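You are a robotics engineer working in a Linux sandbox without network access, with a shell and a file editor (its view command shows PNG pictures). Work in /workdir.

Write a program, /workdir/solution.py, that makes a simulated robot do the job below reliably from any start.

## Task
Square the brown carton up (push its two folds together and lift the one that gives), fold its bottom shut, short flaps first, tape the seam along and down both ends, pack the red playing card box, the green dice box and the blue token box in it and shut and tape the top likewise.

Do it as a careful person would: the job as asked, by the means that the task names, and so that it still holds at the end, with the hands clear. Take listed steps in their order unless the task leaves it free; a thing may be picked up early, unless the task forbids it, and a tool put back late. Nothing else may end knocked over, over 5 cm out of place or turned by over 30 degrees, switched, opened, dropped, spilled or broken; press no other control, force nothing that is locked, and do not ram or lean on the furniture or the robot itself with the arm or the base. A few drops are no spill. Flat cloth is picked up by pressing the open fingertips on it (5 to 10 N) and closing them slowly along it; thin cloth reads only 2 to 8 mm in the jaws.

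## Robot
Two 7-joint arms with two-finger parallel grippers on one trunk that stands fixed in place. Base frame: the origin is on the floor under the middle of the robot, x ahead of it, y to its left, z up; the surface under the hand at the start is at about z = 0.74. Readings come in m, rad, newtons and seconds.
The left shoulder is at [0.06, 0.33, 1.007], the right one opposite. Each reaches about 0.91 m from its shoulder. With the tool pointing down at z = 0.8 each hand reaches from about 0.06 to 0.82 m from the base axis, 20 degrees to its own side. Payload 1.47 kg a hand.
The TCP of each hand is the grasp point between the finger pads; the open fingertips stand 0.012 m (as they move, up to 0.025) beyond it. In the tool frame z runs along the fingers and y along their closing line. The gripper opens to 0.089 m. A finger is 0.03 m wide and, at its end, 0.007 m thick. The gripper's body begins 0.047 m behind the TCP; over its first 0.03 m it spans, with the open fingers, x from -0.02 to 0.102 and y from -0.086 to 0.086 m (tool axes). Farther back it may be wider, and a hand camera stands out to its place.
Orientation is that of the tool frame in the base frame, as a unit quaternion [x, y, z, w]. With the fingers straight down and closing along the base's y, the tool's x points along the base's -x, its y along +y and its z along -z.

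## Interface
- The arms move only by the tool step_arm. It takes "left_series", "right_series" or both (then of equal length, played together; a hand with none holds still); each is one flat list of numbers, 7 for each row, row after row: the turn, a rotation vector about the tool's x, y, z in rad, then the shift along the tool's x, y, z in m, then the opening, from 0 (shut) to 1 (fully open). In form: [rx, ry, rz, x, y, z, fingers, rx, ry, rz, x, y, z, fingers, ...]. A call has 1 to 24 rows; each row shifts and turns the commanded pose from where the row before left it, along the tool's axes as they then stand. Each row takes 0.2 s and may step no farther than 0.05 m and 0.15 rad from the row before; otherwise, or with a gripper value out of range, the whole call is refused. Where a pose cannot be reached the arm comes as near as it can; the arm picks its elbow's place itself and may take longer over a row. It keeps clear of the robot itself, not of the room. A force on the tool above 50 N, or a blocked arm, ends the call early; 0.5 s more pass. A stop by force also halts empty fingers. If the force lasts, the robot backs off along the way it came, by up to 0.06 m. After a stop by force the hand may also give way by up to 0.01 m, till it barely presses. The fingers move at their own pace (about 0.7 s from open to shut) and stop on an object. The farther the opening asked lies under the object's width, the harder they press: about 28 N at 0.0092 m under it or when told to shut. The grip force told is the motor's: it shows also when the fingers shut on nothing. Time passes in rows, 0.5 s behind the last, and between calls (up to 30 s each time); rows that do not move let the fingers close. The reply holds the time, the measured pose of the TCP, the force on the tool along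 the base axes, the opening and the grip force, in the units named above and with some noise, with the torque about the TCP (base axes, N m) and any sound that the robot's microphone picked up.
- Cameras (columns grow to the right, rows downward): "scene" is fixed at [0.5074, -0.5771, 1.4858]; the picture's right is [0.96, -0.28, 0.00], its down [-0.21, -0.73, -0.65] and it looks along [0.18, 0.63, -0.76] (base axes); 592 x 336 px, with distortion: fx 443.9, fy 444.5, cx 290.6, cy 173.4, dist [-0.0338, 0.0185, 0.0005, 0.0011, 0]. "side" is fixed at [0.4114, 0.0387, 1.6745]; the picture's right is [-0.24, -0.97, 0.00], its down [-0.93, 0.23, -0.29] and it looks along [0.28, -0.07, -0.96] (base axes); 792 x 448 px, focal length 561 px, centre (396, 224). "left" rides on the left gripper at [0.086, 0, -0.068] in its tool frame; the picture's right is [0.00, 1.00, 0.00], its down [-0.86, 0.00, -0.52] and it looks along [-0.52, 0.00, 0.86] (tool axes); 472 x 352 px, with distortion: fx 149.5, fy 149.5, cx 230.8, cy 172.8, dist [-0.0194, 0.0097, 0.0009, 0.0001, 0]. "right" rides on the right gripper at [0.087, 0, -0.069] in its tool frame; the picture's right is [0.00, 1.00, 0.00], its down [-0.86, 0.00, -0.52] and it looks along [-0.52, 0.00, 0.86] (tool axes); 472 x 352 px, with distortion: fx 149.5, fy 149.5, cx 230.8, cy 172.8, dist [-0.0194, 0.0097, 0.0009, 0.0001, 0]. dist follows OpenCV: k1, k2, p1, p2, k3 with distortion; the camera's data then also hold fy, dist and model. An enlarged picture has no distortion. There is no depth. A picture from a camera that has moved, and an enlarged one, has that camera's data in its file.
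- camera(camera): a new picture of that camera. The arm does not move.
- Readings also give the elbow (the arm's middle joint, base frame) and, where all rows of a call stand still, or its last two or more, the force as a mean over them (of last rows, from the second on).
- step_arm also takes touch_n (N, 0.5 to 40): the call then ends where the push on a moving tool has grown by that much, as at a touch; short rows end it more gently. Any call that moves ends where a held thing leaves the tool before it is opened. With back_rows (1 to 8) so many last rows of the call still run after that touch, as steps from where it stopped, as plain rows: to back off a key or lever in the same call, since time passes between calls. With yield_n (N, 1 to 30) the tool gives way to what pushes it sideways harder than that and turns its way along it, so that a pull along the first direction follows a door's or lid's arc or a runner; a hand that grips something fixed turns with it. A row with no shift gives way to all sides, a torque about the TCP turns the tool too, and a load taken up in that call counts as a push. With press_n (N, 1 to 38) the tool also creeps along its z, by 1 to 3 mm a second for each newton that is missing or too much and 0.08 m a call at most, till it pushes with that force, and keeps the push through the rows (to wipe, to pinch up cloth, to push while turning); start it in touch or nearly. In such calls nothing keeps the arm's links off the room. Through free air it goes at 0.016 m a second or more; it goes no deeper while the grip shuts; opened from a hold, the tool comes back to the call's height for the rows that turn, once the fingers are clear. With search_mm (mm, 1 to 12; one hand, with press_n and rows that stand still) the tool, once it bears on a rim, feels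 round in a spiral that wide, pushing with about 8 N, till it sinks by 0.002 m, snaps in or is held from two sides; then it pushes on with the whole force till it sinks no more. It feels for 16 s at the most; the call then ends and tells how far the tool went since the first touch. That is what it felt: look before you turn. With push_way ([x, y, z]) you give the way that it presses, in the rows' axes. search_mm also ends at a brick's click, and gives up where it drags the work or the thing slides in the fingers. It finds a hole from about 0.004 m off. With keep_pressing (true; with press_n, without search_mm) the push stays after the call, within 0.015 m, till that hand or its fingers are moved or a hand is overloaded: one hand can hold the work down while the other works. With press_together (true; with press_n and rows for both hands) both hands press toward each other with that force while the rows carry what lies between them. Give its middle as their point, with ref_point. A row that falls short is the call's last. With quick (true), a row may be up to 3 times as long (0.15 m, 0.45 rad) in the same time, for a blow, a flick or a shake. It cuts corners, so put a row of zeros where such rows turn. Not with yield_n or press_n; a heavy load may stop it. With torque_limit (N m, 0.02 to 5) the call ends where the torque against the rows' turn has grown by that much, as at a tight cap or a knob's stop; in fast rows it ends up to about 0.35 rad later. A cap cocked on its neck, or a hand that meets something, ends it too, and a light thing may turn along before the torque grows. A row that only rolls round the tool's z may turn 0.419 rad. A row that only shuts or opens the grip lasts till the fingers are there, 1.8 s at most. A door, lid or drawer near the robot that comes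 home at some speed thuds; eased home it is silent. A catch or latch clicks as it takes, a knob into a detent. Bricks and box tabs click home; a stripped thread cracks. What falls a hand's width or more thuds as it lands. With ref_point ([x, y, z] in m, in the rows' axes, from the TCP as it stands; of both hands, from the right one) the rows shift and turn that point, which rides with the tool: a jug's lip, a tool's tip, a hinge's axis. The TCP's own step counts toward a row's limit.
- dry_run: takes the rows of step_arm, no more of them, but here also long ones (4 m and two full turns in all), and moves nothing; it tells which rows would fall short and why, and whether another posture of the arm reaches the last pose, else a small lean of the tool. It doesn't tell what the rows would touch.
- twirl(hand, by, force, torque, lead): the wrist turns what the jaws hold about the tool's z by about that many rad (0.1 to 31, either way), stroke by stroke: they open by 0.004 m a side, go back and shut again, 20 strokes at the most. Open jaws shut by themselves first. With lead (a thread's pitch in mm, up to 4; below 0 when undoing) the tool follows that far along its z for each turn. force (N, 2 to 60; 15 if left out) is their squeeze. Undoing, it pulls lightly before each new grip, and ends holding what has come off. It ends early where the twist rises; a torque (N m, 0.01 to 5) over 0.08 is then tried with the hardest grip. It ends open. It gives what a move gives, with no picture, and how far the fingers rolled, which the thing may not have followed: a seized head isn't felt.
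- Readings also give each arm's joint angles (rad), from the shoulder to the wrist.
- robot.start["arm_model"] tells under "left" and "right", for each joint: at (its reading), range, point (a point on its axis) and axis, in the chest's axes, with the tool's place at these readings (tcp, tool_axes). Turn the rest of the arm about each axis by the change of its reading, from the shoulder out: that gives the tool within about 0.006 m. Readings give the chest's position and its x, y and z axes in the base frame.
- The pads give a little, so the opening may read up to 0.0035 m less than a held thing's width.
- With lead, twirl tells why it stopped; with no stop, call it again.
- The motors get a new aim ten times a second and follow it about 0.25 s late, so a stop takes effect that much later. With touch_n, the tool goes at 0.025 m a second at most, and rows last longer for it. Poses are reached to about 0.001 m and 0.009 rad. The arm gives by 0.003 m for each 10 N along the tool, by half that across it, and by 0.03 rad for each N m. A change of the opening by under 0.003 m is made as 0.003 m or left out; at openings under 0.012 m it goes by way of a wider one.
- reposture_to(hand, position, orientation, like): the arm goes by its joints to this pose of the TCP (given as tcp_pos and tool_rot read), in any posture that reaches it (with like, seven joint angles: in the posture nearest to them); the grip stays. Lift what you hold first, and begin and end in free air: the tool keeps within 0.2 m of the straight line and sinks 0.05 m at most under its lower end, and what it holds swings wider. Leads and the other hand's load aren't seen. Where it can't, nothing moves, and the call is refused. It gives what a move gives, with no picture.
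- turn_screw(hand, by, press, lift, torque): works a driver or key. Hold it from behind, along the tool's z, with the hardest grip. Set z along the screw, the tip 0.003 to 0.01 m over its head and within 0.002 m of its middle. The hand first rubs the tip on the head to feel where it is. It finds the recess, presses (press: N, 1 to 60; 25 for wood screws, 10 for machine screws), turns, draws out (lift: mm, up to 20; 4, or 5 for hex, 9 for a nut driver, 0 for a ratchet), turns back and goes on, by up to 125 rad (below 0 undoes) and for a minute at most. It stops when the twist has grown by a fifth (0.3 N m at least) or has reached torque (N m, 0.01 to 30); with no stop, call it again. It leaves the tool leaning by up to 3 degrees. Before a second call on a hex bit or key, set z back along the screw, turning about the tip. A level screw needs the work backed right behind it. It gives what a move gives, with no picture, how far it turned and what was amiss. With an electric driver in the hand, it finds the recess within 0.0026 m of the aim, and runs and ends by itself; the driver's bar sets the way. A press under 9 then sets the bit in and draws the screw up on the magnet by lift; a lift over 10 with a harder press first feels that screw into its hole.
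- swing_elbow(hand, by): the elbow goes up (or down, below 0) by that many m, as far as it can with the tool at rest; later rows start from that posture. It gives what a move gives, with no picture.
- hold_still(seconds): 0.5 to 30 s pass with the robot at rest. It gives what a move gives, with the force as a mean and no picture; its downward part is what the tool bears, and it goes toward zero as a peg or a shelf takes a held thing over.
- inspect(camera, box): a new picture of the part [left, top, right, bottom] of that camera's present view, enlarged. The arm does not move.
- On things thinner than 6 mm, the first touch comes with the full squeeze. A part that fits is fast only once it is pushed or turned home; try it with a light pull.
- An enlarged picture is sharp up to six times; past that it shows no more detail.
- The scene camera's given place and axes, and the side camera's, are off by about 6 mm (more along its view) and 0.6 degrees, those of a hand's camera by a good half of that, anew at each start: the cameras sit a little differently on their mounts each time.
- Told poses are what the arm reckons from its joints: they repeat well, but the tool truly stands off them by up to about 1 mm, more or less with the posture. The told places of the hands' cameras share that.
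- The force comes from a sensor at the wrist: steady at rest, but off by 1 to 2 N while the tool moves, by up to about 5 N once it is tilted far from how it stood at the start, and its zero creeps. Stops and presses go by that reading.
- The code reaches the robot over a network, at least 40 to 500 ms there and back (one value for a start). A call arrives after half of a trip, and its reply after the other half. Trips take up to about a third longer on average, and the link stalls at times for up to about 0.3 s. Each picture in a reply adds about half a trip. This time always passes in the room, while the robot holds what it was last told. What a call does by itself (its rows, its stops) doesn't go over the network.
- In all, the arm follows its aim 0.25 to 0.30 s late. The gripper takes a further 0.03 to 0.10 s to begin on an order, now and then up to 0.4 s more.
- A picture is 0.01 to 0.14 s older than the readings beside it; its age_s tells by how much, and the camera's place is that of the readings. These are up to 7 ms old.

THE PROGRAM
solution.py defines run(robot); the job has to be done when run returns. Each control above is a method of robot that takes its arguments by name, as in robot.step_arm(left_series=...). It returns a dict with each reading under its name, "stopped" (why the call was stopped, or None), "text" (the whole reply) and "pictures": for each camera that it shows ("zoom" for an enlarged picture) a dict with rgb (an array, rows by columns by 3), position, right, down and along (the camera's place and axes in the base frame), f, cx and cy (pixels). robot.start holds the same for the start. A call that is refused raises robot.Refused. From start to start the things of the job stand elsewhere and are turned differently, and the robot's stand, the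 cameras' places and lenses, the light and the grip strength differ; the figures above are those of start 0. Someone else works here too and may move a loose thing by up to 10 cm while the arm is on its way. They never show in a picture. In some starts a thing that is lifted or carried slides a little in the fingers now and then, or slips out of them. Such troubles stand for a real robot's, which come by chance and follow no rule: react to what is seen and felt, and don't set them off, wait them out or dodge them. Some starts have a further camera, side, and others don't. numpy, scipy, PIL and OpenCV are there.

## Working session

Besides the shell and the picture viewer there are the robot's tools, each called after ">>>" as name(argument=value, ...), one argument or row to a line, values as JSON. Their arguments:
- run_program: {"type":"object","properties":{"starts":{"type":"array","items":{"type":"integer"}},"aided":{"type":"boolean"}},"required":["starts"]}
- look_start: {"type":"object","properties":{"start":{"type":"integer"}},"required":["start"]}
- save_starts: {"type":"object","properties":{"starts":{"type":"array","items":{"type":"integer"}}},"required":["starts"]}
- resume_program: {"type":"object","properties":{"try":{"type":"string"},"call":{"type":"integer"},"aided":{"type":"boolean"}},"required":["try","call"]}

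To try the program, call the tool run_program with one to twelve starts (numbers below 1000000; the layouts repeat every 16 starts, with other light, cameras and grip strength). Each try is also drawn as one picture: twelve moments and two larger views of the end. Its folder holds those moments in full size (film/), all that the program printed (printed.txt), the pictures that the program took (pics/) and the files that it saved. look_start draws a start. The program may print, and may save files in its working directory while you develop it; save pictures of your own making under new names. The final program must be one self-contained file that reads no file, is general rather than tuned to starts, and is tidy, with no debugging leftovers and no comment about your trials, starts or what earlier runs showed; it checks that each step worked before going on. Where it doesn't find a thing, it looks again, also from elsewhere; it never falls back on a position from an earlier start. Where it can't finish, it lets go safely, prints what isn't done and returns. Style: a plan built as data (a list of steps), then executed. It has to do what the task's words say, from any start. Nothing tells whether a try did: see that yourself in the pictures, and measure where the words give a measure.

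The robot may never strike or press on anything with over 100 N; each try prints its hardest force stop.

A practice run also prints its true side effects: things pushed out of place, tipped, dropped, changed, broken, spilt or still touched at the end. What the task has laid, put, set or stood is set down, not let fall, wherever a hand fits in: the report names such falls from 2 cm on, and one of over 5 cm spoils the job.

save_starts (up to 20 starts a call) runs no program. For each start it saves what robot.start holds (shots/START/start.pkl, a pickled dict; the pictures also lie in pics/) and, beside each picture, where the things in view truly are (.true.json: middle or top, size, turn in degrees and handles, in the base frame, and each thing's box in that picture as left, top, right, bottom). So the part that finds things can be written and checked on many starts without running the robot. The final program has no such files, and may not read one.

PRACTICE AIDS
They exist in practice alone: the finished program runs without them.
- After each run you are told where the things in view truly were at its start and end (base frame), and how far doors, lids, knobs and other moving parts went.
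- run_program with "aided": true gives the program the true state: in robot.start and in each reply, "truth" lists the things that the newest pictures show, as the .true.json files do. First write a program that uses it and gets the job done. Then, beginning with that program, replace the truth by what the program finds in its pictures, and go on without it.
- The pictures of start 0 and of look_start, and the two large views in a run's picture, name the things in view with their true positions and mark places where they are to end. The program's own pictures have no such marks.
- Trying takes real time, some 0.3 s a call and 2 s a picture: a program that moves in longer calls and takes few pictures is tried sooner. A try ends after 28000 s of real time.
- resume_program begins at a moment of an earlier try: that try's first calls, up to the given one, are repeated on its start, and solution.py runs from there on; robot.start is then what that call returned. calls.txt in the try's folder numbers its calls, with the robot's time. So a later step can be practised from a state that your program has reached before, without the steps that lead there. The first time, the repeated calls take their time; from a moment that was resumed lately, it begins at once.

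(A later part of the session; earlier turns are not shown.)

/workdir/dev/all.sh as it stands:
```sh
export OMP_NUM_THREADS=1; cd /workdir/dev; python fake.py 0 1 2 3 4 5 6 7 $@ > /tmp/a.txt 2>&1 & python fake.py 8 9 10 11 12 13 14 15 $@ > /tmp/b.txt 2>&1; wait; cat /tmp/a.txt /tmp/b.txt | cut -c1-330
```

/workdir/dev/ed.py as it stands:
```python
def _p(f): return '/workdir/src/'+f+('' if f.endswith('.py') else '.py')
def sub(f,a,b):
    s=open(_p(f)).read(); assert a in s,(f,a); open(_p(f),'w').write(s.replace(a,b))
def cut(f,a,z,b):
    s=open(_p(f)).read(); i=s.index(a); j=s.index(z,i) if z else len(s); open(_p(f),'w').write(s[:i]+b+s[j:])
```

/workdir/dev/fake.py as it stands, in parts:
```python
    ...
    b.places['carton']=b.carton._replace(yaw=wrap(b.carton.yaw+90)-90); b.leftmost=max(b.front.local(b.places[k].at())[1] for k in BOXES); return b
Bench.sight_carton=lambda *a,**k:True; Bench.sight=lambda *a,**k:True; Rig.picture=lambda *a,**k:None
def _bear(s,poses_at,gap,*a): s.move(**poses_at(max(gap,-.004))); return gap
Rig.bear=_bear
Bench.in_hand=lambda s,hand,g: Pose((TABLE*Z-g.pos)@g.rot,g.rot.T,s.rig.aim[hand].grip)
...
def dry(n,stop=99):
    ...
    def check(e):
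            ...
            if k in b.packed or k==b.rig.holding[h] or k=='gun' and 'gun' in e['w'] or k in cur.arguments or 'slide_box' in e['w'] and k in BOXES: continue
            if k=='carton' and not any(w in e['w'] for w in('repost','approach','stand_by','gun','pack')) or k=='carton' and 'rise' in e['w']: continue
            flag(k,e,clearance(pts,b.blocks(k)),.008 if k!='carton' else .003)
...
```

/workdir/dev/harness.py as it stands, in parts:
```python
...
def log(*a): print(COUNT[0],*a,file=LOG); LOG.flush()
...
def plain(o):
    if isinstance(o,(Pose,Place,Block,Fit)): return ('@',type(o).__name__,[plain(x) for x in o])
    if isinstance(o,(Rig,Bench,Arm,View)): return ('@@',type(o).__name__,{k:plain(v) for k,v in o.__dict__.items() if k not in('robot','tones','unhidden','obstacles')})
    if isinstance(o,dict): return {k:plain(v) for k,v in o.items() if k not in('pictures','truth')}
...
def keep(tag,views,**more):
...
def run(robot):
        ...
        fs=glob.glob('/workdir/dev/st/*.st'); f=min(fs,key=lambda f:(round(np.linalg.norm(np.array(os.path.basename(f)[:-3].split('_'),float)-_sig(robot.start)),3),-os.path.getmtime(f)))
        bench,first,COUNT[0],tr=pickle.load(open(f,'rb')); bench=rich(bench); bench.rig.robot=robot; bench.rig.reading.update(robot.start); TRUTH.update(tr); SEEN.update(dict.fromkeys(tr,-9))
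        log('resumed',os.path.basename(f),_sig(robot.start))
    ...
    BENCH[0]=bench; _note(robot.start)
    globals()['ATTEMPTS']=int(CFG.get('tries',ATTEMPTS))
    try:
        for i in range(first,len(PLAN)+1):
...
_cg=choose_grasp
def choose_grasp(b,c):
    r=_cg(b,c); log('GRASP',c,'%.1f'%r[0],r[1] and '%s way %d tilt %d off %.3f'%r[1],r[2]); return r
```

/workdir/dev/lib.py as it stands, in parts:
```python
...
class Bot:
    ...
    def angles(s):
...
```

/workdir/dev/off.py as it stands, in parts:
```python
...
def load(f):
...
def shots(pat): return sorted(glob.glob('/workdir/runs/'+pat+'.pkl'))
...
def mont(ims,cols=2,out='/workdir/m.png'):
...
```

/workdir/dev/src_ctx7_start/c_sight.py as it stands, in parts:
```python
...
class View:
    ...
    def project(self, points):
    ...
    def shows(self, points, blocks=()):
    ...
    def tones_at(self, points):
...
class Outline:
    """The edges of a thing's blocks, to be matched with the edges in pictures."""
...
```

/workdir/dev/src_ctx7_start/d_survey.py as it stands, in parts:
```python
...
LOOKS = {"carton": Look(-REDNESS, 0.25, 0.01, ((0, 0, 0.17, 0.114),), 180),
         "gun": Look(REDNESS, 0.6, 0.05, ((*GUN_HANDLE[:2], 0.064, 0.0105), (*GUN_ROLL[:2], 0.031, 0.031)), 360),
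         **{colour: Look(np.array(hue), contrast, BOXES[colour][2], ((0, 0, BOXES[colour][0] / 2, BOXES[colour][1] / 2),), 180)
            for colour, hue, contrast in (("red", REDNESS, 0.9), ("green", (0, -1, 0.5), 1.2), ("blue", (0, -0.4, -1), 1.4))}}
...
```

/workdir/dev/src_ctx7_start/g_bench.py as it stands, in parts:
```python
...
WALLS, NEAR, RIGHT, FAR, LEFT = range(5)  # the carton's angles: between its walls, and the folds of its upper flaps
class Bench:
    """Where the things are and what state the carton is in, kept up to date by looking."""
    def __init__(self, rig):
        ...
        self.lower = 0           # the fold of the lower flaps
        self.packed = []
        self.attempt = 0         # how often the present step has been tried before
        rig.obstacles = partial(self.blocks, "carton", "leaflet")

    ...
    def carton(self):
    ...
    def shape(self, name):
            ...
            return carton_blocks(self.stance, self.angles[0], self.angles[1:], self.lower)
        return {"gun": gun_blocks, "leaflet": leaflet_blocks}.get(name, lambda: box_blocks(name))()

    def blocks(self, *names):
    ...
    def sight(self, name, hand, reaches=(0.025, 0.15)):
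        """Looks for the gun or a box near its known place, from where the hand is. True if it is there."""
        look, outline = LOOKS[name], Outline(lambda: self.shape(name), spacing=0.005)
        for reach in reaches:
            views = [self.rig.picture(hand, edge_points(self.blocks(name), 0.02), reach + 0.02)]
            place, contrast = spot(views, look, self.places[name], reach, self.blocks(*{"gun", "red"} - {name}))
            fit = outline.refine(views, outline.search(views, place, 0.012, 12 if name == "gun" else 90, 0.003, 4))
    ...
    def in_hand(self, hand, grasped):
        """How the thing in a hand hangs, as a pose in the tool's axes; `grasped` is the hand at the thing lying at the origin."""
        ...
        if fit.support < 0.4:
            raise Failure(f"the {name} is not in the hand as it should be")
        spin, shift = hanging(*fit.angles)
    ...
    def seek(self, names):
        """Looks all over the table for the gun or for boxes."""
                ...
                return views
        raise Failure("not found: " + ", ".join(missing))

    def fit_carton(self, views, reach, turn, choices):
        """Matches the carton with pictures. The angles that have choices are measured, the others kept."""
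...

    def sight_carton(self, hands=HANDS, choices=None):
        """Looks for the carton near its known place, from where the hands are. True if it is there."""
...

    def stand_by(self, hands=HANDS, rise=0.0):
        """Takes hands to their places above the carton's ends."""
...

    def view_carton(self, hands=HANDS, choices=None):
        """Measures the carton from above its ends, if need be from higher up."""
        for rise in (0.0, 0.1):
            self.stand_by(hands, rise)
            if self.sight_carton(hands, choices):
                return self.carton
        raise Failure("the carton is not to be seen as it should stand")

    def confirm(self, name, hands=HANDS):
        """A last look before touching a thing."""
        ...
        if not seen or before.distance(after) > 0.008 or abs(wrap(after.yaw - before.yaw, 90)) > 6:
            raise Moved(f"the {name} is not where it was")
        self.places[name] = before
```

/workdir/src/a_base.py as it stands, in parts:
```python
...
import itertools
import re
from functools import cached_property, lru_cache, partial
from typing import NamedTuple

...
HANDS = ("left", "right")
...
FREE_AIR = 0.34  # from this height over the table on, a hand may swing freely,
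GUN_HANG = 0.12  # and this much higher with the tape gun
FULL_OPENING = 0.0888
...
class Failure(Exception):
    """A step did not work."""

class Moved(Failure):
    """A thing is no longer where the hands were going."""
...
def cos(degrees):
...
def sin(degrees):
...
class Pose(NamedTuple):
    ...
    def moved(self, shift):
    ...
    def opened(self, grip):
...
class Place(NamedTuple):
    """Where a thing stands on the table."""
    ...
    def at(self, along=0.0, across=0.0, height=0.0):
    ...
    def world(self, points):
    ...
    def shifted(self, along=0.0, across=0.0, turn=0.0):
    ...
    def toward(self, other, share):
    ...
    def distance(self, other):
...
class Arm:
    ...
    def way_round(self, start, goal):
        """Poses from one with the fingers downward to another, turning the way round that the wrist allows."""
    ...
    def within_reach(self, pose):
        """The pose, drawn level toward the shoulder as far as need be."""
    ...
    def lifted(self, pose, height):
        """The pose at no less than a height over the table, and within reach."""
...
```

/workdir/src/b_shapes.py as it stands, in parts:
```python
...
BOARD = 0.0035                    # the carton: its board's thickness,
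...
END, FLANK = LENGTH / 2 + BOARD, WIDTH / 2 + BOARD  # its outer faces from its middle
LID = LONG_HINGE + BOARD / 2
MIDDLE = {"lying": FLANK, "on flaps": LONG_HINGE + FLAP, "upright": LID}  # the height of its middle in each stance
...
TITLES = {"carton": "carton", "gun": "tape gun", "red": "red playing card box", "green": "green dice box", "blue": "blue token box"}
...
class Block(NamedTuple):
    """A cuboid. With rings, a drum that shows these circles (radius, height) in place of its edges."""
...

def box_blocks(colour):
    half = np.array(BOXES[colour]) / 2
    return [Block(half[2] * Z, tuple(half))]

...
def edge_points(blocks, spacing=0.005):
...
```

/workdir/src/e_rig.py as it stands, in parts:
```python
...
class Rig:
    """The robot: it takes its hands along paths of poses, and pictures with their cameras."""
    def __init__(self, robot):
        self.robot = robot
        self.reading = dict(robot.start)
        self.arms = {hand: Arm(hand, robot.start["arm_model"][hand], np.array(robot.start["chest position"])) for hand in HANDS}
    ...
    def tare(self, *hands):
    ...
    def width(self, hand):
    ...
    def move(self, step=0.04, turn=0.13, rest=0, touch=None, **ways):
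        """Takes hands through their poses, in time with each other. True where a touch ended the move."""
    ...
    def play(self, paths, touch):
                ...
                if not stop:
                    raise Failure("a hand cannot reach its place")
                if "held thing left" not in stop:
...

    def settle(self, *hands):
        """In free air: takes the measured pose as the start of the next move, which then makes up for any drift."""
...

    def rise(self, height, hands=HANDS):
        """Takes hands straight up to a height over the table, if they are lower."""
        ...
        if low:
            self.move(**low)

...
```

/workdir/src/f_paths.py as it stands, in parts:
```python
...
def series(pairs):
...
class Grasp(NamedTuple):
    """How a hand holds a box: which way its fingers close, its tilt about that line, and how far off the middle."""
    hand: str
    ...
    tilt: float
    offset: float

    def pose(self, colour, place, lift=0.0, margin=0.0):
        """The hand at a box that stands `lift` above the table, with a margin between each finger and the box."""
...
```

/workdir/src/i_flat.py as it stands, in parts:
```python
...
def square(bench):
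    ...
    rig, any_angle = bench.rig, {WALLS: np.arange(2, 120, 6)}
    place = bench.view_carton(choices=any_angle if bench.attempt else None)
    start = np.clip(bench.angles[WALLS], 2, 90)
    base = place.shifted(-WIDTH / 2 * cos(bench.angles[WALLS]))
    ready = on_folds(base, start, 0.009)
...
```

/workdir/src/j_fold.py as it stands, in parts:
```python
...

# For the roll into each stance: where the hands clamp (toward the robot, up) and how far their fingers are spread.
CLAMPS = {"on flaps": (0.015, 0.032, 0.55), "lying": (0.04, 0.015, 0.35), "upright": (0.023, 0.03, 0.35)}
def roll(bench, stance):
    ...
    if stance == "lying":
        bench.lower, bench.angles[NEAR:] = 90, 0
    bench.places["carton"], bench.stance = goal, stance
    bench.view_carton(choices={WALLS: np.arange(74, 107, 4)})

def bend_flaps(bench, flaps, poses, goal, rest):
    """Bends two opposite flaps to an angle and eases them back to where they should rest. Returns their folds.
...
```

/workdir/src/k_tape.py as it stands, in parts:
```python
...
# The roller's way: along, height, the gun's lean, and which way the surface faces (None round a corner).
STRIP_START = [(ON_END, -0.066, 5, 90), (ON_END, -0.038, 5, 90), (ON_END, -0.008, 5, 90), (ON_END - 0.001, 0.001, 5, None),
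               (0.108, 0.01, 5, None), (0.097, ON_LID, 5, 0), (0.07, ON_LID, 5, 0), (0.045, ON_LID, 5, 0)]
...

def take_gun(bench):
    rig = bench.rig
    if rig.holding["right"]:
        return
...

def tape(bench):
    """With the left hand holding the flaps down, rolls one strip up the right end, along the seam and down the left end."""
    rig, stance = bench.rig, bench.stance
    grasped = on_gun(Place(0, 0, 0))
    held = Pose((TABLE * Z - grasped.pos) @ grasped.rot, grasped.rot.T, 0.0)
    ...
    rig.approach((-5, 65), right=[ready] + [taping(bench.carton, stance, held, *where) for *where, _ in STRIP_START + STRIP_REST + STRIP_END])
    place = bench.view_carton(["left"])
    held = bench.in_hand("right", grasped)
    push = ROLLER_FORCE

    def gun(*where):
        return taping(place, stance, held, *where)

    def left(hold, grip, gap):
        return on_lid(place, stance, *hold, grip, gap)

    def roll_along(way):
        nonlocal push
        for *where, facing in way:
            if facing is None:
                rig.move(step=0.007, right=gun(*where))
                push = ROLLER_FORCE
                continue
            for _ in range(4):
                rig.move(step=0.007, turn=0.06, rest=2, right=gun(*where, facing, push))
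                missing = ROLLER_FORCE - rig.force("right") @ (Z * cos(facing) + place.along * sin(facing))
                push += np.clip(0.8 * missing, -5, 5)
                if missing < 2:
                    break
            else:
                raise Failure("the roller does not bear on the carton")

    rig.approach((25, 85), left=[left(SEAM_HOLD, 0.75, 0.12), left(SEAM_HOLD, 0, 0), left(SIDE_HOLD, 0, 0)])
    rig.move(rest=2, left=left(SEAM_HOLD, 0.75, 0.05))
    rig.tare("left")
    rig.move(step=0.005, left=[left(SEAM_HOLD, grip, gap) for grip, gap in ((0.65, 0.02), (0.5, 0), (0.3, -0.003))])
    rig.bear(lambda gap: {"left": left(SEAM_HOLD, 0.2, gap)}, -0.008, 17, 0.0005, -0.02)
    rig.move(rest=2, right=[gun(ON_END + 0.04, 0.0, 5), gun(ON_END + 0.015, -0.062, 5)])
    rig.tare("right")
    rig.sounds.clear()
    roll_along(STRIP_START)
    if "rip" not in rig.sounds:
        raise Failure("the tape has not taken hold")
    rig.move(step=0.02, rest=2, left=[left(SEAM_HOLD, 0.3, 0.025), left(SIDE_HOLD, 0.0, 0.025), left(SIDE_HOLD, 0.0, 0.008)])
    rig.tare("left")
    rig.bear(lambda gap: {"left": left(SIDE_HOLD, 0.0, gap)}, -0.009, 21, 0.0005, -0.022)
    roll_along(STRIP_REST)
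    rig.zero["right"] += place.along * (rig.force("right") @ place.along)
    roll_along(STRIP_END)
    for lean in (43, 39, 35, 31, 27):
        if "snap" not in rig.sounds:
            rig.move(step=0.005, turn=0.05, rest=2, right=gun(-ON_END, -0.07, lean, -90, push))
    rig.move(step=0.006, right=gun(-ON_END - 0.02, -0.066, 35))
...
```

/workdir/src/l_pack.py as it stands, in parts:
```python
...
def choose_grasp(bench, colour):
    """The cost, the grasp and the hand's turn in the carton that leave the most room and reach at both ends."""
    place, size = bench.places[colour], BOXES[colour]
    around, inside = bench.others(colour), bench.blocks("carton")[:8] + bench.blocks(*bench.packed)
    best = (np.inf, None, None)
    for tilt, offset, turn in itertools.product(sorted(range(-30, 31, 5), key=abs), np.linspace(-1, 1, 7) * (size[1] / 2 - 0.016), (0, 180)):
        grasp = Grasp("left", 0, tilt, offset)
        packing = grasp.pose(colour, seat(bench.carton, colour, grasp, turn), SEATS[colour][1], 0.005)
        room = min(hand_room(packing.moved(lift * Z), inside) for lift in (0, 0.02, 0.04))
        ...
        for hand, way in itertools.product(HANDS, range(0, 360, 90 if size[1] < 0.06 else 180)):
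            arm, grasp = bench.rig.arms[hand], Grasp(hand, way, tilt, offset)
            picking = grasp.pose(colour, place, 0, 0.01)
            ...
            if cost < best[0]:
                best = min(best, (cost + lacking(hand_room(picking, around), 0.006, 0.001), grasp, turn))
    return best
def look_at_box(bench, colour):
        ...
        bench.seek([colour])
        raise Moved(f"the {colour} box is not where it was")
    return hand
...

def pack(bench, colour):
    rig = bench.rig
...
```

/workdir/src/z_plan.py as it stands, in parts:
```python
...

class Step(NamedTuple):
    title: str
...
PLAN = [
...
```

View /workdir/m.png

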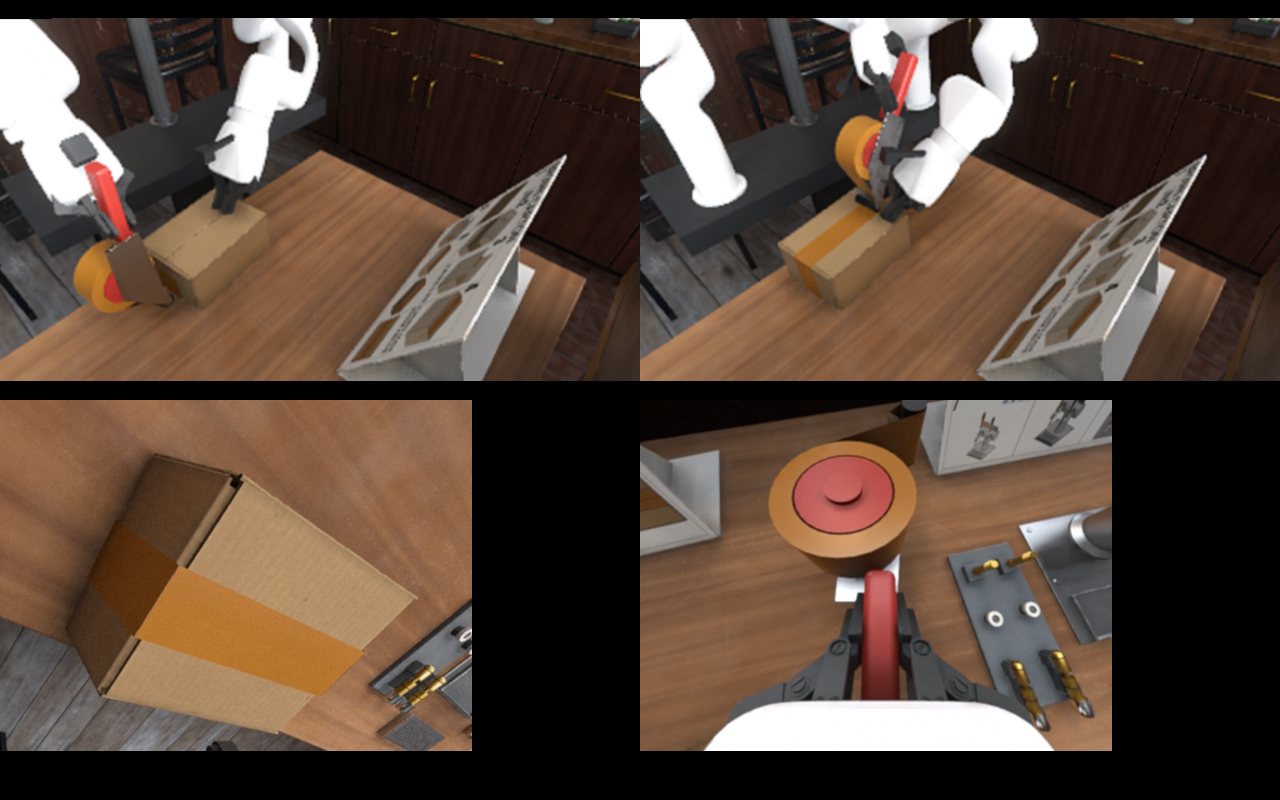

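```bash
cd /workdir; cat src/c_sight.py | sed -n '1,75p'; cat src/d_survey.py | sed -n '1,50p'; cat dev/off.py
```

```text
# ---------------------------------------------------------------------------- pictures

class View:
    """A picture, the geometry of the camera that took it, and the blocks that stood in its way."""

    def __init__(self, rgb, position, axes, focal, centre, in_the_way=()):
        self.rgb = rgb
        self.position = np.asarray(position, float)
        self.axes = np.asarray(axes, float)
        self.focal = focal
        self.centre = np.asarray(centre, float)
        self.in_the_way = list(in_the_way)

    @classmethod
    def of(cls, picture):
        return cls(picture["rgb"], picture["position"], [picture[key] for key in ("right", "down", "along")],
                   picture["f"], (picture["cx"] - 0.5, picture["cy"] - 0.5))

    @property
    def size(self):
        return np.array(self.rgb.shape[1::-1])

    def placed(self, rot, shift):
        return View(self.rgb, rot @ self.position + shift, self.axes @ rot.T, self.focal, self.centre,
                    [block.placed(rot, shift) for block in self.in_the_way])

    def project(self, points):
        local = (np.asarray(points) - self.position) @ self.axes.T
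        return self.centre + self.focal * local[..., :2] / np.maximum(local[..., 2:], 1e-3)

    def scale(self, point):
        return self.focal / np.linalg.norm(point - self.position)

    def shows(self, points, blocks=()):
        pixels = self.project(points)
        seen = np.all((pixels > 2) & (pixels < self.size - 3), -1)
        for block in (*self.in_the_way, *blocks):
            seen &= ~block.hides(points, self.position)
        return seen

    @cached_property
    def tones(self):
        """Brightness, red against green, and green against blue, all as logarithms."""
        red, green, blue = np.log(cv2.GaussianBlur(np.float32(self.rgb), (0, 0), 0.7) + 10).transpose(2, 0, 1)
        return np.dstack([(red + 2 * green + blue) / 4, red - green, green - blue])

    @cached_property
    def unhidden(self):
        """One for the pixels that show none of the blocks in the way, zero for the others."""
        pixels = np.stack(np.meshgrid(*(np.arange(1, side, 4) for side in self.size)), -1)
        rays = np.dstack([(pixels - self.centre) / self.focal, np.ones(pixels.shape[:2])]) @ self.axes
        free = np.ones(pixels.shape[:2], np.float32)
        for block in self.in_the_way:
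            free[block.hides(self.position + rays, self.position)] = 0
        return cv2.resize(cv2.erode(free, None), self.rgb.shape[1::-1])

    def tones_at(self, points):
        return sample(self.tones, self.project(points))

    def edge_maps(self, blur):
        """For each of twelve directions, how near each pixel is to an edge that runs across it."""
        tones = cv2.GaussianBlur(self.tones * EDGE_WEIGHTS, (0, 0), 0.8)
        right, down = cv2.Scharr(tones, -1, 1, 0) / 32, cv2.Scharr(tones, -1, 0, 1) / 32
        slopes = [np.linalg.norm(right * np.float32(cos(a)) + down * np.float32(sin(a)), axis=-1) for a in range(0, 180, 15)]
        disc = cv2.getStructuringElement(cv2.MORPH_ELLIPSE, (2 * int(blur) + 1,) * 2)
        maps = [np.maximum(slope - 1.5 * slopes[index - 6], 0) for index, slope in enumerate(slopes)]
        maps = [cv2.GaussianBlur(cv2.dilate(edge / (edge + 0.03), disc), (0, 0), blur / 2 + 0.5) for edge in maps]
        return np.array([edge - cv2.GaussianBlur(edge, (0, 0), 4 * blur + 8) / 2 - 0.08 for edge in maps]) * self.unhidden


EDGE_WEIGHTS = np.float32([1.0, 2.0, 1.0])




# ---------------------------------------------------------------------------- the view from above

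CELL = 0.004
REDNESS, BROWNNESS = np.array([0, 1, -1]), np.array([0, 1, 1])


class Look(NamedTuple):
    """How a thing looks from above: its hue, its full contrast in that hue, its height, its patches and its symmetry."""
    hue: np.ndarray
    contrast: float
    height: float
    patches: tuple
    period: float


LOOKS = {"carton": Look(-REDNESS, 0.25, 0.01, ((0, 0, 0.17, 0.114),), 180),
         "gun": Look(REDNESS, 0.6, 0.05, ((*GUN_HANDLE[:2], 0.064, 0.0105), (*GUN_ROLL[:2], 0.031, 0.031)), 360),
         **{colour: Look(np.array(hue), contrast, BOXES[colour][2], ((0, 0, BOXES[colour][0] / 2, BOXES[colour][1] / 2),), 180)
            for colour, hue, contrast in (("red", REDNESS, 0.9), ("green", (0, -1, 0.5), 1.2), ("blue", (0, -0.4, -1), 1.4))}}


def level_grid(place, reach, height):
    offsets = np.arange(-round(reach / CELL), round(reach / CELL) + 1) * CELL
    return place.at(height=height) + offsets[:, None, None] * place.along + offsets[None, :, None] * place.across


def hue_map(view, grid, hue, blocks=()):
    """A hue over a grid of points, counted from its usual value there, and where the view shows the grid."""
    seen = view.shows(grid.reshape(-1, 3), blocks).reshape(grid.shape[:2])
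    values = view.tones_at(grid) @ hue
    return np.float32((values - (np.median(values[seen]) if seen.any() else 0)) * seen), np.float32(seen)


def spot(views, look, guess, reach, blocks=()):
    """The place within reach of a guess where a thing stands out best from its surroundings, and by what share of its contrast."""
    size = max(np.hypot(abs(x) + a, abs(y) + b) for x, y, a, b in look.patches) + 0.02
    grid = level_grid(guess._replace(yaw=0), reach + size, look.height)
    maps = [hue_map(view, grid, look.hue, blocks) for view in views]
    maps = [(np.clip(values / look.contrast, -0.5, 1), seen) for values, seen in maps]
    within = np.linalg.norm(grid - guess.at(height=look.height), axis=-1) < reach + 0.02
    best = (-np.inf, guess)
    for yaw in np.arange(0, look.period, 10):
        local = Place(0, 0, yaw).local(level_grid(Place(0, 0, 0), size, 0))
        outside = np.min([np.maximum(abs(local[..., 0] - x) - a, abs(local[..., 1] - y) - b) for x, y, a, b in look.patches], 0)
        kernels = [np.float32(part / part.sum()) for part in (outside < 0, (outside > 0.003) & (outside < 0.02))]
        total, count = 0, 0
        for values, seen in maps:
            (inner, inner_seen), (outer, outer_seen) = (
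"""offline helpers: from off import *"""
import glob,pickle,time,sys
exec(''.join(open(f).read() for f in sorted(glob.glob('/workdir/src/*.py'))))
exec(open('/workdir/dev/truth.py').read())
_h=open('/workdir/dev/harness.py').read(); exec(_h[_h.index('def rich'):_h.index('def fresh')])
np.set_printoptions(precision=4, suppress=True, linewidth=170)
def load(f):
    d=rich(pickle.load(open(f,'rb')))
    if 'bench' in d:
        b=Bench(object.__new__(Rig)); b.__dict__.update(d['bench']); d['bench']=b; return d
    V=[]
    for v in d['views']:
        w=View(v['rgb'],v['position'],v['axes'],v['focal'],v['centre']-0.5,hand_blocks(Pose(*v['pose']))[1:])
        w.pose=Pose(*v['pose']); w.hand=v.get('hand'); V.append(w)
    d['views']=V; return d
def shots(pat): return sorted(glob.glob('/workdir/runs/'+pat+'.pkl'))
def tplace(T,k):
    if k=='flat':
        if 'brown carton' in T: k='brown carton'
        else:
            p=Place(*T['inside']['top'][:2],T['inside']['yaw']); return p.shifted(0,0.0395)
    k=NAMES.get(k,k)
    return Place(*T[k]['centre'][:2],T[k]['yaw'])
def draw(view,o=None,place=None,angles=None,k=1,col=(0,255,255)):
    im=cv2.resize(np.ascontiguousarray(view.rgb[...,::-1]).astype(np.uint8),None,fx=k,fy=k,interpolation=cv2.INTER_CUBIC)
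    if o is not None:
        B,P,_=o.placed(place,o.angles if angles is None else angles)
        for p in view.project(P[view.shows(P,B)]): cv2.circle(im,tuple(int(x) for x in np.round(((p+0.5)*k-0.5)*16)),16,col,-1,cv2.LINE_AA,4)
    return im
def mont(ims,cols=2,out='/workdir/m.png'):
    h=max(i.shape[0] for i in ims); w=max(i.shape[1] for i in ims); R=(len(ims)+cols-1)//cols; M=np.zeros((h*R,w*cols,3),np.uint8)
    for n,i in enumerate(ims): M[n//cols*h:n//cols*h+i.shape[0],n%cols*w:n%cols*w+i.shape[1]]=i
    cv2.imwrite(out,M)
def show_fit(d,k=1,fit=None):
    b=d['bench']; f=fit or d['fit']; a=b.angles.copy(); a[list(d['args'][2])]=f.angles
    o=Outline(lambda:carton_blocks(b.stance,a[0],a[1:],b.lower))
    return [draw(v,o,f.place,k=k) for v in d['views']]
cv2.setNumThreads(1)
```

```bash
cd /workdir/dev; cat > strip.py <<'E'
"""strip.py patterns : unrolled views of the seam"""
from off import *
def unrolled(b,S,A):
    S,A=np.meshgrid(S,A); return b.carton.world(np.dstack([np.clip(S,-END,END)*1.003,A,MIDDLE[b.stance]+LID+.0003-np.maximum(abs(S)-END,0)]))
def show(fs):
    ims=[]
    for f in fs:
        d=load(f); b=d['bench']
        if 'fit' in d: b.places['carton']=d['fit'].place
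        S=np.arange(-.2,.2,.001); G=unrolled(b,S,np.arange(.06,-.06,-.001))
        for v in d['views']:
            px=v.project(G).astype(np.float32); im=cv2.remap(np.ascontiguousarray(v.rgb[...,::-1]).astype(np.uint8),px[...,0],px[...,1],1)*v.shows(G.reshape(-1,3),b.blocks('carton')).reshape(G.shape[:2])[...,None]
            im=im.astype(np.uint8)
            for k in range(10):
                for s in(-1,1): x=int(200+s*(END*1e3+10*k)); cv2.line(im,(x,0),(x,12 if k%5==0 else 5),(255,255,255))
            ims.append(im)
    mont(ims,2)
if __name__=='__main__': show([f for p in sys.argv[1:] for f in shots(p)])
E
python strip.py '048_start9/shot_0173*' '048_start9/shot_0177*'  '048_start9/shot_0158*' '050_start9/shot_0371*'
```

```text
(no output)
```

View /workdir/m.png

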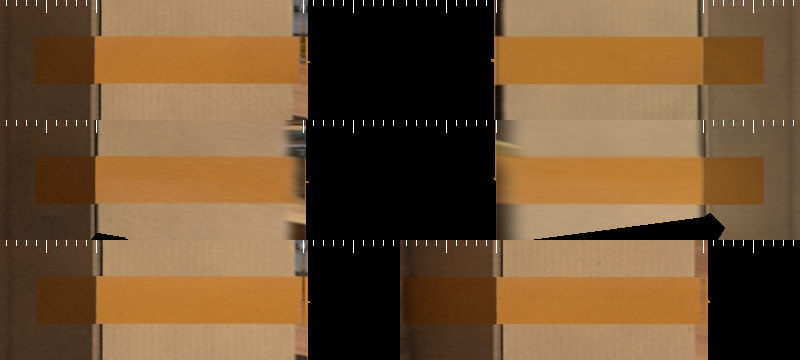

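```bash
cd /workdir/dev
python - <<'E'
from ed import *
sub('a_base','import re\n','import re\nfrom contextlib import suppress\n')
cut('a_base','class Moved','# ----','')
for f in ('g_bench','i_flat','k_tape','l_pack'): sub(f,'raise Moved(','raise Failure(')
# ---- rig
sub('e_rig','''    def settle(self''','''    def seize(self, hand, name, grip):
        self.holding[hand] = name
        self.grip(**{hand: grip})

    def lower(self, hand, pose, opening):
        """Lowers what a hand holds until it bears, which it should do near a pose, and opens the fingers."""
        self.move(step=0.004, touch=3, **{hand: pose.moved(-0.008 * Z)})
        if self.aim[hand].pos[2] > pose.pos[2] + 0.018:
            raise Failure(f"the {TITLES[self.holding[hand]]} meets something on its way down")
        self.holding[hand] = None
        self.grip(**{hand: opening})

    def back_off(self, hands):
        """Takes hands off what they press on and up into free air. They keep only what they are meant to hold."""
        self.settle(*hands)
        poses = {}
        for hand in hands:
            pose, force = self.aim[hand], np.maximum(self.force(hand), (-np.inf, -np.inf, 0))
            caught = not self.holding[hand] and self.width(hand) > pose.grip * FULL_OPENING + 0.002
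            poses[hand] = pose.moved(0.015 * force / max(np.linalg.norm(force), 5)).opened(1.0 if caught else pose.grip)
        self.move(step=0.004, **poses)
        self.rise(FREE_AIR, hands, step=0.015)

    def settle(self''')
sub('e_rig','def rise(self, height, hands=HANDS):','def rise(self, height, hands=HANDS, **options):')
sub('e_rig','self.move(**low)','self.move(**low, **options)')
# ---- bench
sub('g_bench','self.packed = []\n','self.packed = {}         # the boxes in the carton, and how high they lie\n        self.grasp = None        # of the box that was picked up last\n')
sub('g_bench','lambda: box_blocks(name))()','lambda: box_blocks(name, self.packed.get(name, 0.0)))()')
sub('b_shapes','def box_blocks(colour):','def box_blocks(colour, lift):')
sub('b_shapes','Block(half[2] * Z, tuple(half))','Block((lift + half[2]) * Z, tuple(half))')
sub('g_bench','''        look, outline = LOOKS[name], Outline(lambda: self.shape(name), spacing=0.005)
        for reach in reaches:
            views = [self.rig.picture(hand, edge_points(self.blocks(name), 0.02), reach + 0.02)]
''','''        look = LOOKS[name]._replace(height=LOOKS[name].height + self.packed.get(name, 0.0))
        outline = Outline(lambda: self.shape(name), spacing=0.005)
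        for reach in reaches:
            views = [self.rig.picture(hand, edge_points(self.blocks(name), 0.02), reach + 0.02)]
            views[0].in_the_way += self.blocks("carton")[:8]
''')
sub('g_bench','self.blocks(*{"gun", "red"} - {name}))','self.blocks(*{"gun", "red"} - {name, *self.packed}))')
sub('g_bench','f"the {name} is not in','f"the {TITLES[name]} is not in')
sub('g_bench','f"the {name} is not where','f"the {TITLES[name]} is not where')
sub('g_bench','", ".join(missing))','", ".join(TITLES[name] for name in missing))')
cut('g_bench','    def sight_carton','    def stand_by','''    def sight_carton(self, hands=HANDS, choices=None, reaches=((0.02, 12), (0.13, 40))):
        """Looks for the carton near its known place, from where the hands are. True if it is there."""
        choices = choices or {}
        for reach, turn in reaches:
            views = [self.rig.picture(hand, edge_points(self.blocks("carton"), 0.03), reach) for hand in hands]
            fits = []
            for self.state in (*self.doubts, self.state):
                fits.append((self.fit_carton(views, reach, turn, choices), self.state))
            fit, state = max(fits, key=lambda each: each[0].support)
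            if fit.support > 0.45:
                self.state, self.doubts = (fit.place, *state[1:]), []
                self.angles[list(choices)] = fit.angles
                return True
        return False

''')
sub('g_bench','''        self.packed = {} ''','''        self.doubts = []         # other states that the carton may be in
        self.packed = {} ''')
sub('g_bench','''    @property
    def top(self)''','''    @property
    def state(self):
        return self.carton, self.stance, self.angles.copy(), self.lower

    @state.setter
    def state(self, state):
        self.places["carton"], self.stance, self.angles[:], self.lower = state

    @property
    def top(self)''')
cut('g_bench','    def view_carton','    def confirm','''    def view_carton(self, hands=HANDS, choices=None):
        """Measures the carton from above its ends, if need be from higher up and farther around."""
        for rise, reaches in ((0.0, ((0.02, 12), (0.13, 40))), (0.12, ((0.02, 12), (0.2, 60)))):
            self.stand_by(hands, rise)
            if self.sight_carton(hands, choices, reaches):
                return self.carton
        raise Failure("the carton is not to be seen as it should stand")

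''')
# ---- flat
sub('i_flat','''    place = bench.view_carton(choices=any_angle if bench.attempt else None)
    start = np.clip(bench.angles[WALLS], 2, 90)
    base = place.shifted(''','''    if bench.attempt:
        bench.view_carton(choices=any_angle)
        if bench.angles[WALLS] < 12:
            make_room(bench)
    start = np.clip(bench.angles[WALLS], 2, 90)
    base = bench.carton.shifted(''')
# ---- roll
cut('j_fold','# For the roll into','def bend_flaps','''# From stance to stance: where the hands clamp (toward the robot, up) and how far the right fingers are spread.
CLAMPS = {("lying", "on flaps"): (0.015, 0.032, 0.55), ("on flaps", "lying"): (0.04, 0.015, 0.35),
          ("lying", "upright"): (0.023, 0.03, 0.35)}


def roll(bench, stance):
    """Clamps the carton between both hands and sets it on the work place in a stance, rolling it away from the robot."""
    rig, start = bench.rig, bench.view_carton()
    goal, low, high, turn = work_place(bench), MIDDLE[bench.stance], MIDDLE[stance], 90 * (stance != bench.stance)
    *hold, spread = CLAMPS.get((bench.stance, stance), (0, 0.012, 0.35))
    carry = 0.045 if crowding(bench, WORK_ROOM[:1], 0.005)(start.toward(goal, 0.5)) else 0.012

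    def hands(share, lift, gap, grip=spread):
        height = low * cos(turn * share) + high * sin(turn * share) + lift
        return clamping(start.toward(goal, share), height, turn * share, hold, gap, grip)

    def set_down(share):
        rig.move(step=0.004, rest=1, **hands(share, 0, gap))
        rig.move(step=0.004, **hands(share, 0, 0.004, spread + 0.1))
        away = clamping(start.toward(goal, share), (low, high)[share] + 0.1, 60 * share, hold, 0.06)
        rig.move(step=0.02, **series([hands(share, 0, 0.025), away]))

    rig.approach(**series([hands(0, bench.top - low + 0.07, 0.06), hands(0, 0, 0), *(hands(part / 6, carry, 0) for part in range(7))]))
    rig.move(**hands(0, 0.07, 0.05))
    rig.settle(*HANDS)
    bench.confirm("carton")
    rig.move(step=0.025, rest=2, **hands(0, 0, 0.015))
    rig.tare(*HANDS)
    gap = rig.bear(lambda gap: hands(0, 0, gap), -0.004, 8 + 2 * len(bench.packed), 0.0005, -0.016)
    way = [hands(share, carry, gap) for share in np.linspace(0, 1, 13)]
    try:
        rig.move(step=0.02, **series(way))
    except Failure:
        reached = np.argmin([np.linalg.norm(pair["right"].pos - rig.aim["right"].pos) for pair in way])
        rig.move(step=0.02, **series(way[reached::-1]))
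        set_down(0)
        raise
    set_down(1)
    bench.doubts = [(goal, *bench.state[1:])]
    bench.state = (goal, stance, (90, 0, 0, 0, 0), 90) if stance == "lying" else (goal, stance, bench.angles, bench.lower)
    bench.view_carton(choices={WALLS: np.arange(74, 107, 4)})
    if bench.stance != stance:
        raise Failure("the carton has not rolled over")
    if abs(bench.angles[WALLS] - 90) > 4 + bench.attempt:
        raise Failure("the carton does not stand square")


''')
# ---- tape
cut('k_tape','STRIP_START = ','def tape(','''STRIP_START = [(ON_END, -0.065, 5, 90), (ON_END, -0.036, 5, 90), (ON_END, -0.008, 5, 90), (ON_END, 0.002, 5, None),
               (0.108, 0.012, 5, None), (0.093, ON_LID + 0.003, 5, None), (0.093, ON_LID, 5, 0), (0.07, ON_LID, 5, 0),
               (0.045, ON_LID, 5, 0)]
STRIP_REST = [(0.02, ON_LID, 10, 0), (-0.005, ON_LID, 12, 0), (-0.03, ON_LID, 18, 0), (-0.055, ON_LID, 28, 0),
              (-0.078, ON_LID, 38, 0), (-0.095, ON_LID, 46, 0), (-0.111, 0.009, 49, None), (-ON_END - 0.004, -0.002, 49, None),
              (-ON_END - 0.004, -0.01, 49, None)]
STRIP_END = [(-ON_END, height, 49, -90) for height in (-0.01, -0.03, -0.05, -0.067)]
ROLLER_FORCE = 6.5
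GUN_OPENING = 0.55


def take_gun(bench):
    rig = bench.rig
    if rig.holding["right"]:
        return
    rig.rise(FREE_AIR, ["right"])
    rig.approach(right=[on_gun(bench.places["gun"], lift) for lift in (0.28, 0, 0.37)])
    rig.move(right=on_gun(bench.places["gun"], 0.14))
    if not bench.sight("gun", "right"):
        bench.seek(["gun"])
        raise Failure("the tape gun is not where it was")
    place = bench.places["gun"]
    rig.move(right=on_gun(place, 0.07))
    rig.settle("right")
    bench.confirm("gun", ["right"])
    if rig.move(step=0.01, touch=10, right=on_gun(place)):
        raise Failure("the hand meets something above the handle")
    rig.seize("right", "gun", 0.0)
    if abs(rig.width("right") - 0.022) > 0.004:
        rig.holding["right"] = None
        raise Failure("it is not the handle that is between the fingers")
    rig.shift("right", 0.06 * Z, step=0.006)


''')
sub('k_tape','GUN_OPENING = 0.55\n','')
sub('k_tape','''    rig, stance = bench.rig, bench.stance
    grasped''','''    take_gun(bench)
    rig, stance = bench.rig, bench.stance
    grasped''')
sub('k_tape','''    rig.move(rest=2, left=left(SEAM_HOLD, 0.75, 0.05))''','''    bench.confirm("carton", ["left"])
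    rig.move(rest=2, left=left(SEAM_HOLD, 0.75, 0.05))''')
sub('k_tape','''    rig.zero["right"] += place.along * (rig.force("right") @ place.along)\n''','''    rig.tare("right")\n''')
sub('k_tape','''        if "snap" not in rig.sounds:
            rig.move(step=0.005, turn=0.05, rest=2, right=gun(-ON_END, -0.07, lean''','''        if [sound for sound in rig.sounds if sound in ("rip", "snap")][-1:] == ["rip"]:
            rig.move(step=0.005, turn=0.05, rest=2, right=gun(*STRIP_END[-1][:2], lean''')
sub('k_tape','for lean in (43, 39, 35, 31, 27):','for lean in (43, 39, 35, 31):  # till the blade has cut the tape')
sub('k_tape','''        raise Failure("the tape has not taken hold")
''','''        raise Failure("the tape has not taken hold")
    bench.doubts, bench.angles[NEAR:] = [bench.state], 90
''')
cut('k_tape','''    bench.angles[NEAR:] = 90
    bench.view_carton(["left"])''',None,'''    bench.view_carton(["left"])
    check_tape(bench)


def check_tape(bench):
    """Compares the colour on the seam with the board's beside it, along the lid and down both ends."""
    if bench.angles[NEAR:].min() < 80:
        raise Failure("the flaps have sprung open")
    run, across = np.meshgrid(np.arange(-0.135, 0.136, 0.005), (0, -0.04, 0.04))
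    points = bench.carton.world(np.dstack([np.clip(run, -END, END), across,
                                           MIDDLE[bench.stance] + LID - np.maximum(abs(run) - END, 0)])).reshape(-1, 3)
    taped = abs(abs(run[0]) - END) < 0.011
    for hand in HANDS:
        view = bench.rig.picture(hand, points, 0.02)
        colour = view.tones_at(points)[:, 2].reshape(run.shape)
        taped |= view.shows(points, bench.blocks("carton")).reshape(run.shape).all(0) & (colour[0] - colour[1:].mean(0) > 0.15)
    if np.sum(~taped) > 1:
        raise Failure("a part of the seam is bare")


def return_gun(bench):
    rig, place = bench.rig, bench.places["gun"]
    if rig.holding["right"]:
        rig.rise(FREE_AIR + GUN_HANG - 0.04, ["right"])
        rig.approach(right=[on_gun(place, lift, 0.0) for lift in (0.37, 0, 0.3)])
        rig.move(right=on_gun(place, 0.08, 0.0))
        rig.settle("right")
        laid = carrying(bench.in_hand("right", on_gun(Place(0, 0, 0))), place.at(), place.axes)
        rig.move(step=0.02, right=laid.moved(0.025 * Z))
        rig.lower("right", laid, on_gun(place).grip)
    rig.move(step=0.02, right=on_gun(place, 0.14))
    if not bench.sight("gun", "right"):
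        bench.seek(["gun"])
    rig.rise(FREE_AIR, ["right"])
    rig.approach(right=[beside(bench.carton, FREE_AIR)["right"]])
''')
# ---- pack
cut('l_pack','SEATS = ','def choose_grasp','''SEATS = {"red": (0.0, BOARD), "green": (-0.038, BOARD + 0.02), "blue": (0.03, BOARD + 0.02)}
SQUEEZE = 0.0025


def seat(carton, colour, grasp):
    return carton.shifted(0, SEATS[colour][0], grasp.turn_inside - grasp.turn)


''')
sub('f_paths','''its tilt about that line, and how far off the middle."""''','''its tilt about that line, how far off the middle, and its turn in the carton."""''')
sub('f_paths','''    offset: float
''','''    offset: float
    turn_inside: float
''')
sub('l_pack','''"""The cost, the grasp and the hand's turn in the carton that leave the most room and reach at both ends."""''','''"""The grasp that leaves the most room and reach on the table and in the carton, after its cost."""''')
sub('l_pack','best = (np.inf, None, None)','best = (np.inf, None)')
sub('l_pack','Grasp("left", 0, tilt, offset)','Grasp("left", 0, tilt, offset, turn)')
sub('l_pack','Grasp(hand, way, tilt, offset)','Grasp(hand, way, tilt, offset, turn)')
sub('l_pack','seat(bench.carton, colour, grasp, turn), SEATS','seat(bench.carton, colour, grasp), SEATS')
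sub('l_pack','0.006, 0.001), grasp, turn))','0.006, 0.001), grasp))')
sub('l_pack','f"the {colour} box is not where it was"','f"the {TITLES[colour]} is not where it was"')
cut('l_pack','def pack(',None,'''def pick_up(bench, colour):
    rig = bench.rig
    for _ in range(3):
        looking = look_at_box(bench, colour)
        cost, grasp = choose_grasp(bench, colour)
        if cost < 12 + 6 * bench.attempt:
            break
        slide_box(bench, colour, looking)
    else:
        raise Failure(f"the {TITLES[colour]} cannot be grasped")
    bench.grasp, hand, place = grasp, grasp.hand, bench.places[colour]
    step_aside(bench, hand)
    above = rig.arms[hand].within_reach(grasp.pose(colour, place, 0.21, 0.015))
    over = grasp.pose(colour, seat(bench.carton, colour, grasp), 0.2)
    rig.approach(**{hand: [above, grasp.pose(colour, place), above, *rig.arms[hand].way_round(above, over)]})
    rig.move(**{hand: grasp.pose(colour, place, 0.06, 0.015)})
    rig.settle(hand)
    bench.confirm(colour, [hand])
    if rig.move(step=0.01, touch=6, **{hand: grasp.pose(colour, place, 0, 0.01)}):
        raise Failure(f"the hand meets something at the {TITLES[colour]}")
    rig.seize(hand, colour, grasp.pose(colour, place, 0, -SQUEEZE).grip)
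    rig.shift(hand, 0.06 * Z, step=0.008)
    rig.move(**{hand: above.opened(rig.aim[hand].grip)})


def pack(bench, colour):
    rig = bench.rig
    if colour not in rig.holding.values():
        pick_up(bench, colour)
    grasp, hand, floor = bench.grasp, bench.grasp.hand, SEATS[colour][1]
    over = grasp.pose(colour, seat(bench.carton, colour, grasp), 0.2, -SQUEEZE)
    rig.approach(**{hand: [rig.arms[hand].within_reach(over), over.moved(-0.18 * Z)]})
    if not bench.sight_carton([hand]) and not bench.sight_carton():
        raise Failure("the carton is not under the hand")
    held, goal = bench.in_hand(hand, grasp.pose(colour, Place(0, 0, 0))), seat(bench.carton, colour, grasp)
    seated = carrying(held, goal.at(height=floor), goal.axes)
    rig.move(step=0.025, **{hand: [seated.moved((height - floor) * Z) for height in (0.175, 0.105)]})
    rig.lower(hand, seated, over.grip + 0.17)
    rig.shift(hand, 0.06 * Z, step=0.015)
    rig.rise(0.22, [hand])
    before, bench.places[colour], bench.packed[colour] = bench.places[colour], goal, floor
    if not bench.sight(colour, hand, (0.015, 0.04)):
        bench.view_carton()
        if not any(bench.sight(colour, hand, (0.04,)) for hand in HANDS):
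            bench.places[colour] = before
            del bench.packed[colour]
            raise Failure(f"the {TITLES[colour]} is not to be seen in the carton")


def return_box(bench, colour):
    rig, grasp = bench.rig, bench.grasp
    laid = grasp.pose(colour, bench.places[colour], 0, -SQUEEZE)
    rig.approach(**{grasp.hand: [rig.arms[grasp.hand].lifted(laid, 0.24), laid]})
    rig.move(**{grasp.hand: laid.moved(0.045 * Z)})
    rig.lower(grasp.hand, laid, laid.grip + 0.25)
    rig.rise(0.24, [grasp.hand])
''')
# ---- plan
sub('z_plan','''class Step(''','''def look_over(bench):
    bench.view_carton()
    check_tape(bench)
    bench.rig.rise(FREE_AIR)


class Step(''')
cut('z_plan',''']
ATTEMPTS''',None,'''    Step("look the carton over and take the hands clear", look_over),
]
ATTEMPTS = 5


def let_go(bench):
    """Takes the hands off the work: the tape gun first, while the left hand still steadies the carton."""
    rig = bench.rig
    for hands in (["right"], ["left"]) if rig.holding["right"] == "gun" else (HANDS,):
        with suppress(*rig.troubles):
            rig.back_off(hands)


def empty_hands(bench):
    for name in filter(None, list(bench.rig.holding.values())):
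        if name == "gun":
            return_gun(bench)
        else:
            return_box(bench, name)


def restore(bench):
    """Brings the standing carton back to the work place if it has got far from it."""
    if bench.stance != "lying":
        goal = work_place(bench)
        if bench.carton.distance(goal) > 0.04 or abs(bench.carton.yaw - goal.yaw) > 12:
            empty_hands(bench)
            roll(bench, bench.stance)


def perform(bench, step):
    """Tries a step a few times, each time from what is then to be seen. True if it worked."""
    for bench.attempt in range(ATTEMPTS):
        try:
            if bench.attempt % 2:
                restore(bench)
            step.action(bench, *step.arguments)
            return True
        except bench.rig.troubles as trouble:
            print(f"{step.title}: {trouble}")
            let_go(bench)
    return False


def run(robot):
    bench = Bench(Rig(robot))
    for index, step in enumerate(PLAN):
        if not perform(bench, step):
            perform(bench, Step("put down what the hands hold", empty_hands))
            print("Not done: " + "; ".join(step.title for step in PLAN[index:]))
            return
    print("The carton is packed and taped.")
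''')
sub('e_rig','''        self.reading = dict''','''        self.troubles = (Failure, robot.Refused, ValueError)
        self.reading = dict''')
s=open('harness.py').read().replace("'unhidden','obstacles')","'unhidden','obstacles','troubles')").replace("bench.rig.robot=robot;","bench.rig.robot=robot; bench.rig.troubles=(Failure,robot.Refused); bench.packed=bench.packed if isinstance(bench.packed,dict) else {c:SEATS[c][1] for c in bench.packed};").replace("r[1] and '%s way %d tilt %d off %.3f'%r[1],r[2])","r[1] and '%s way %d tilt %d off %.3f in %d'%r[1])")
s+='''
_letgo=let_go
def let_go(b):
    log('TROUBLE',repr(sys.exc_info()[1]),'<'.join('%s:%d'%(f.name,f.lineno) for f in traceback.extract_tb(sys.exc_info()[2])[:0:-1])); _letgo(b)
_ct=check_tape
def check_tape(b):
    try: _ct(b)
    finally: keep('tape',VIEWS[-2:])
'''
open('harness.py','w').write(s)
s=open('fake.py').read().replace("Rig.bear=_bear","Rig.bear=_bear; Rig.check_holds=lambda s:None; Rig.width=lambda s,h:.022\nimport off; off.check_tape=lambda b:None; off.print=print").replace("Bench.sight_carton=lambda *a,**k:True","Bench.sight_carton=lambda s,*a,**k:s.doubts.clear() or True").replace("'gun','pack'))","'gun'))")
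open('fake.py','w').write(s)
E
bash all.sh r
```

```text
L0 [  0.51  -0.18 -82.8 ] t566 rep tapeR,tapeL,returnR,spreadR,fold_lR,tapeR,tapeL 13 approaL hands 0
L1 [  0.45  -0.21 -76.8 ] t566 rep rollR,take_gR,tapeR,tapeL,tapeL,returnR 
L2 [  0.49  -0.15 -76.8 ] t573 rep tapeR,tapeL,tapeL,returnR,spreadL,packL,tapeR,tapeL,returnR 
L3 [  0.46  -0.28 -84.  ] t577 rep tapeR,tapeL,tapeR,tapeL,returnR 
L4 [  0.46  -0.16 -74.4 ] t563 rep take_gR,tapeL,spreadL,spreadL,packL,take_gR,tapeL 
L5 [  0.47  -0.3  -88.8 ] t635 rep tapeR,tapeL,tapeL 4 squareR gun 7
L6 [  0.46  -0.27 -84.  ] t595 rep fold_sR,take_gR,tapeL,returnR,rollR,packR,packR,tapeR,tapeL,returnR 
L7 [  0.45  -0.22 -78.  ] t405 rep make_rL,take_gR,tapeL,rollR 14 FAIL the red playing card box cannot be grasped
L8 [  0.48  -0.28 -87.6 ] t618 rep take_gR,tapeL,rollR,packR,tapeL 
L9 [  0.49  -0.22 -84.  ] t569 rep take_gR,tapeL,returnR,take_gR,tapeL,returnR 10 repostR guncarton 30
L10 [  0.47  -0.26 -84.  ] t596 rep tapeR,tapeL,returnR,packR,tapeL 
L11 [  0.46  -0.25 -81.6 ] t589 rep make_rR,take_gR,tapeL,tapeR,tapeL 
L12 [  0.46  -0.21 -78.  ] t570 rep make_rR,take_gR,tapeR,tapeL,returnR,packL,take_gR,tapeL,returnR,returnR 8 seizeR armcarton 4 | 10 repostR guncarton 32 | 10 repostR gunlow 112 | 13 riseL arms 18
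L13 [  0.45  -0.24 -79.2 ] t587 rep rollR,tapeL,tapeL,returnR 
L14 [  0.45  -0.21 -76.8 ] t569 rep take_gR,tapeL,rollR,packR,fold_sL,tapeR,tapeL 20 tapeR J7 0.1
L15 [  0.51  -0.18 -84.  ] t570 rep make_rR,rollR,take_gR,tapeR,tapeL,returnR,packL,take_gR,tapeR,tapeL 9 repostR guncarton 1 | 9 repostR gunlow 85 | 9 repostR carton 1 | 20 tapeR J7 0.0
```

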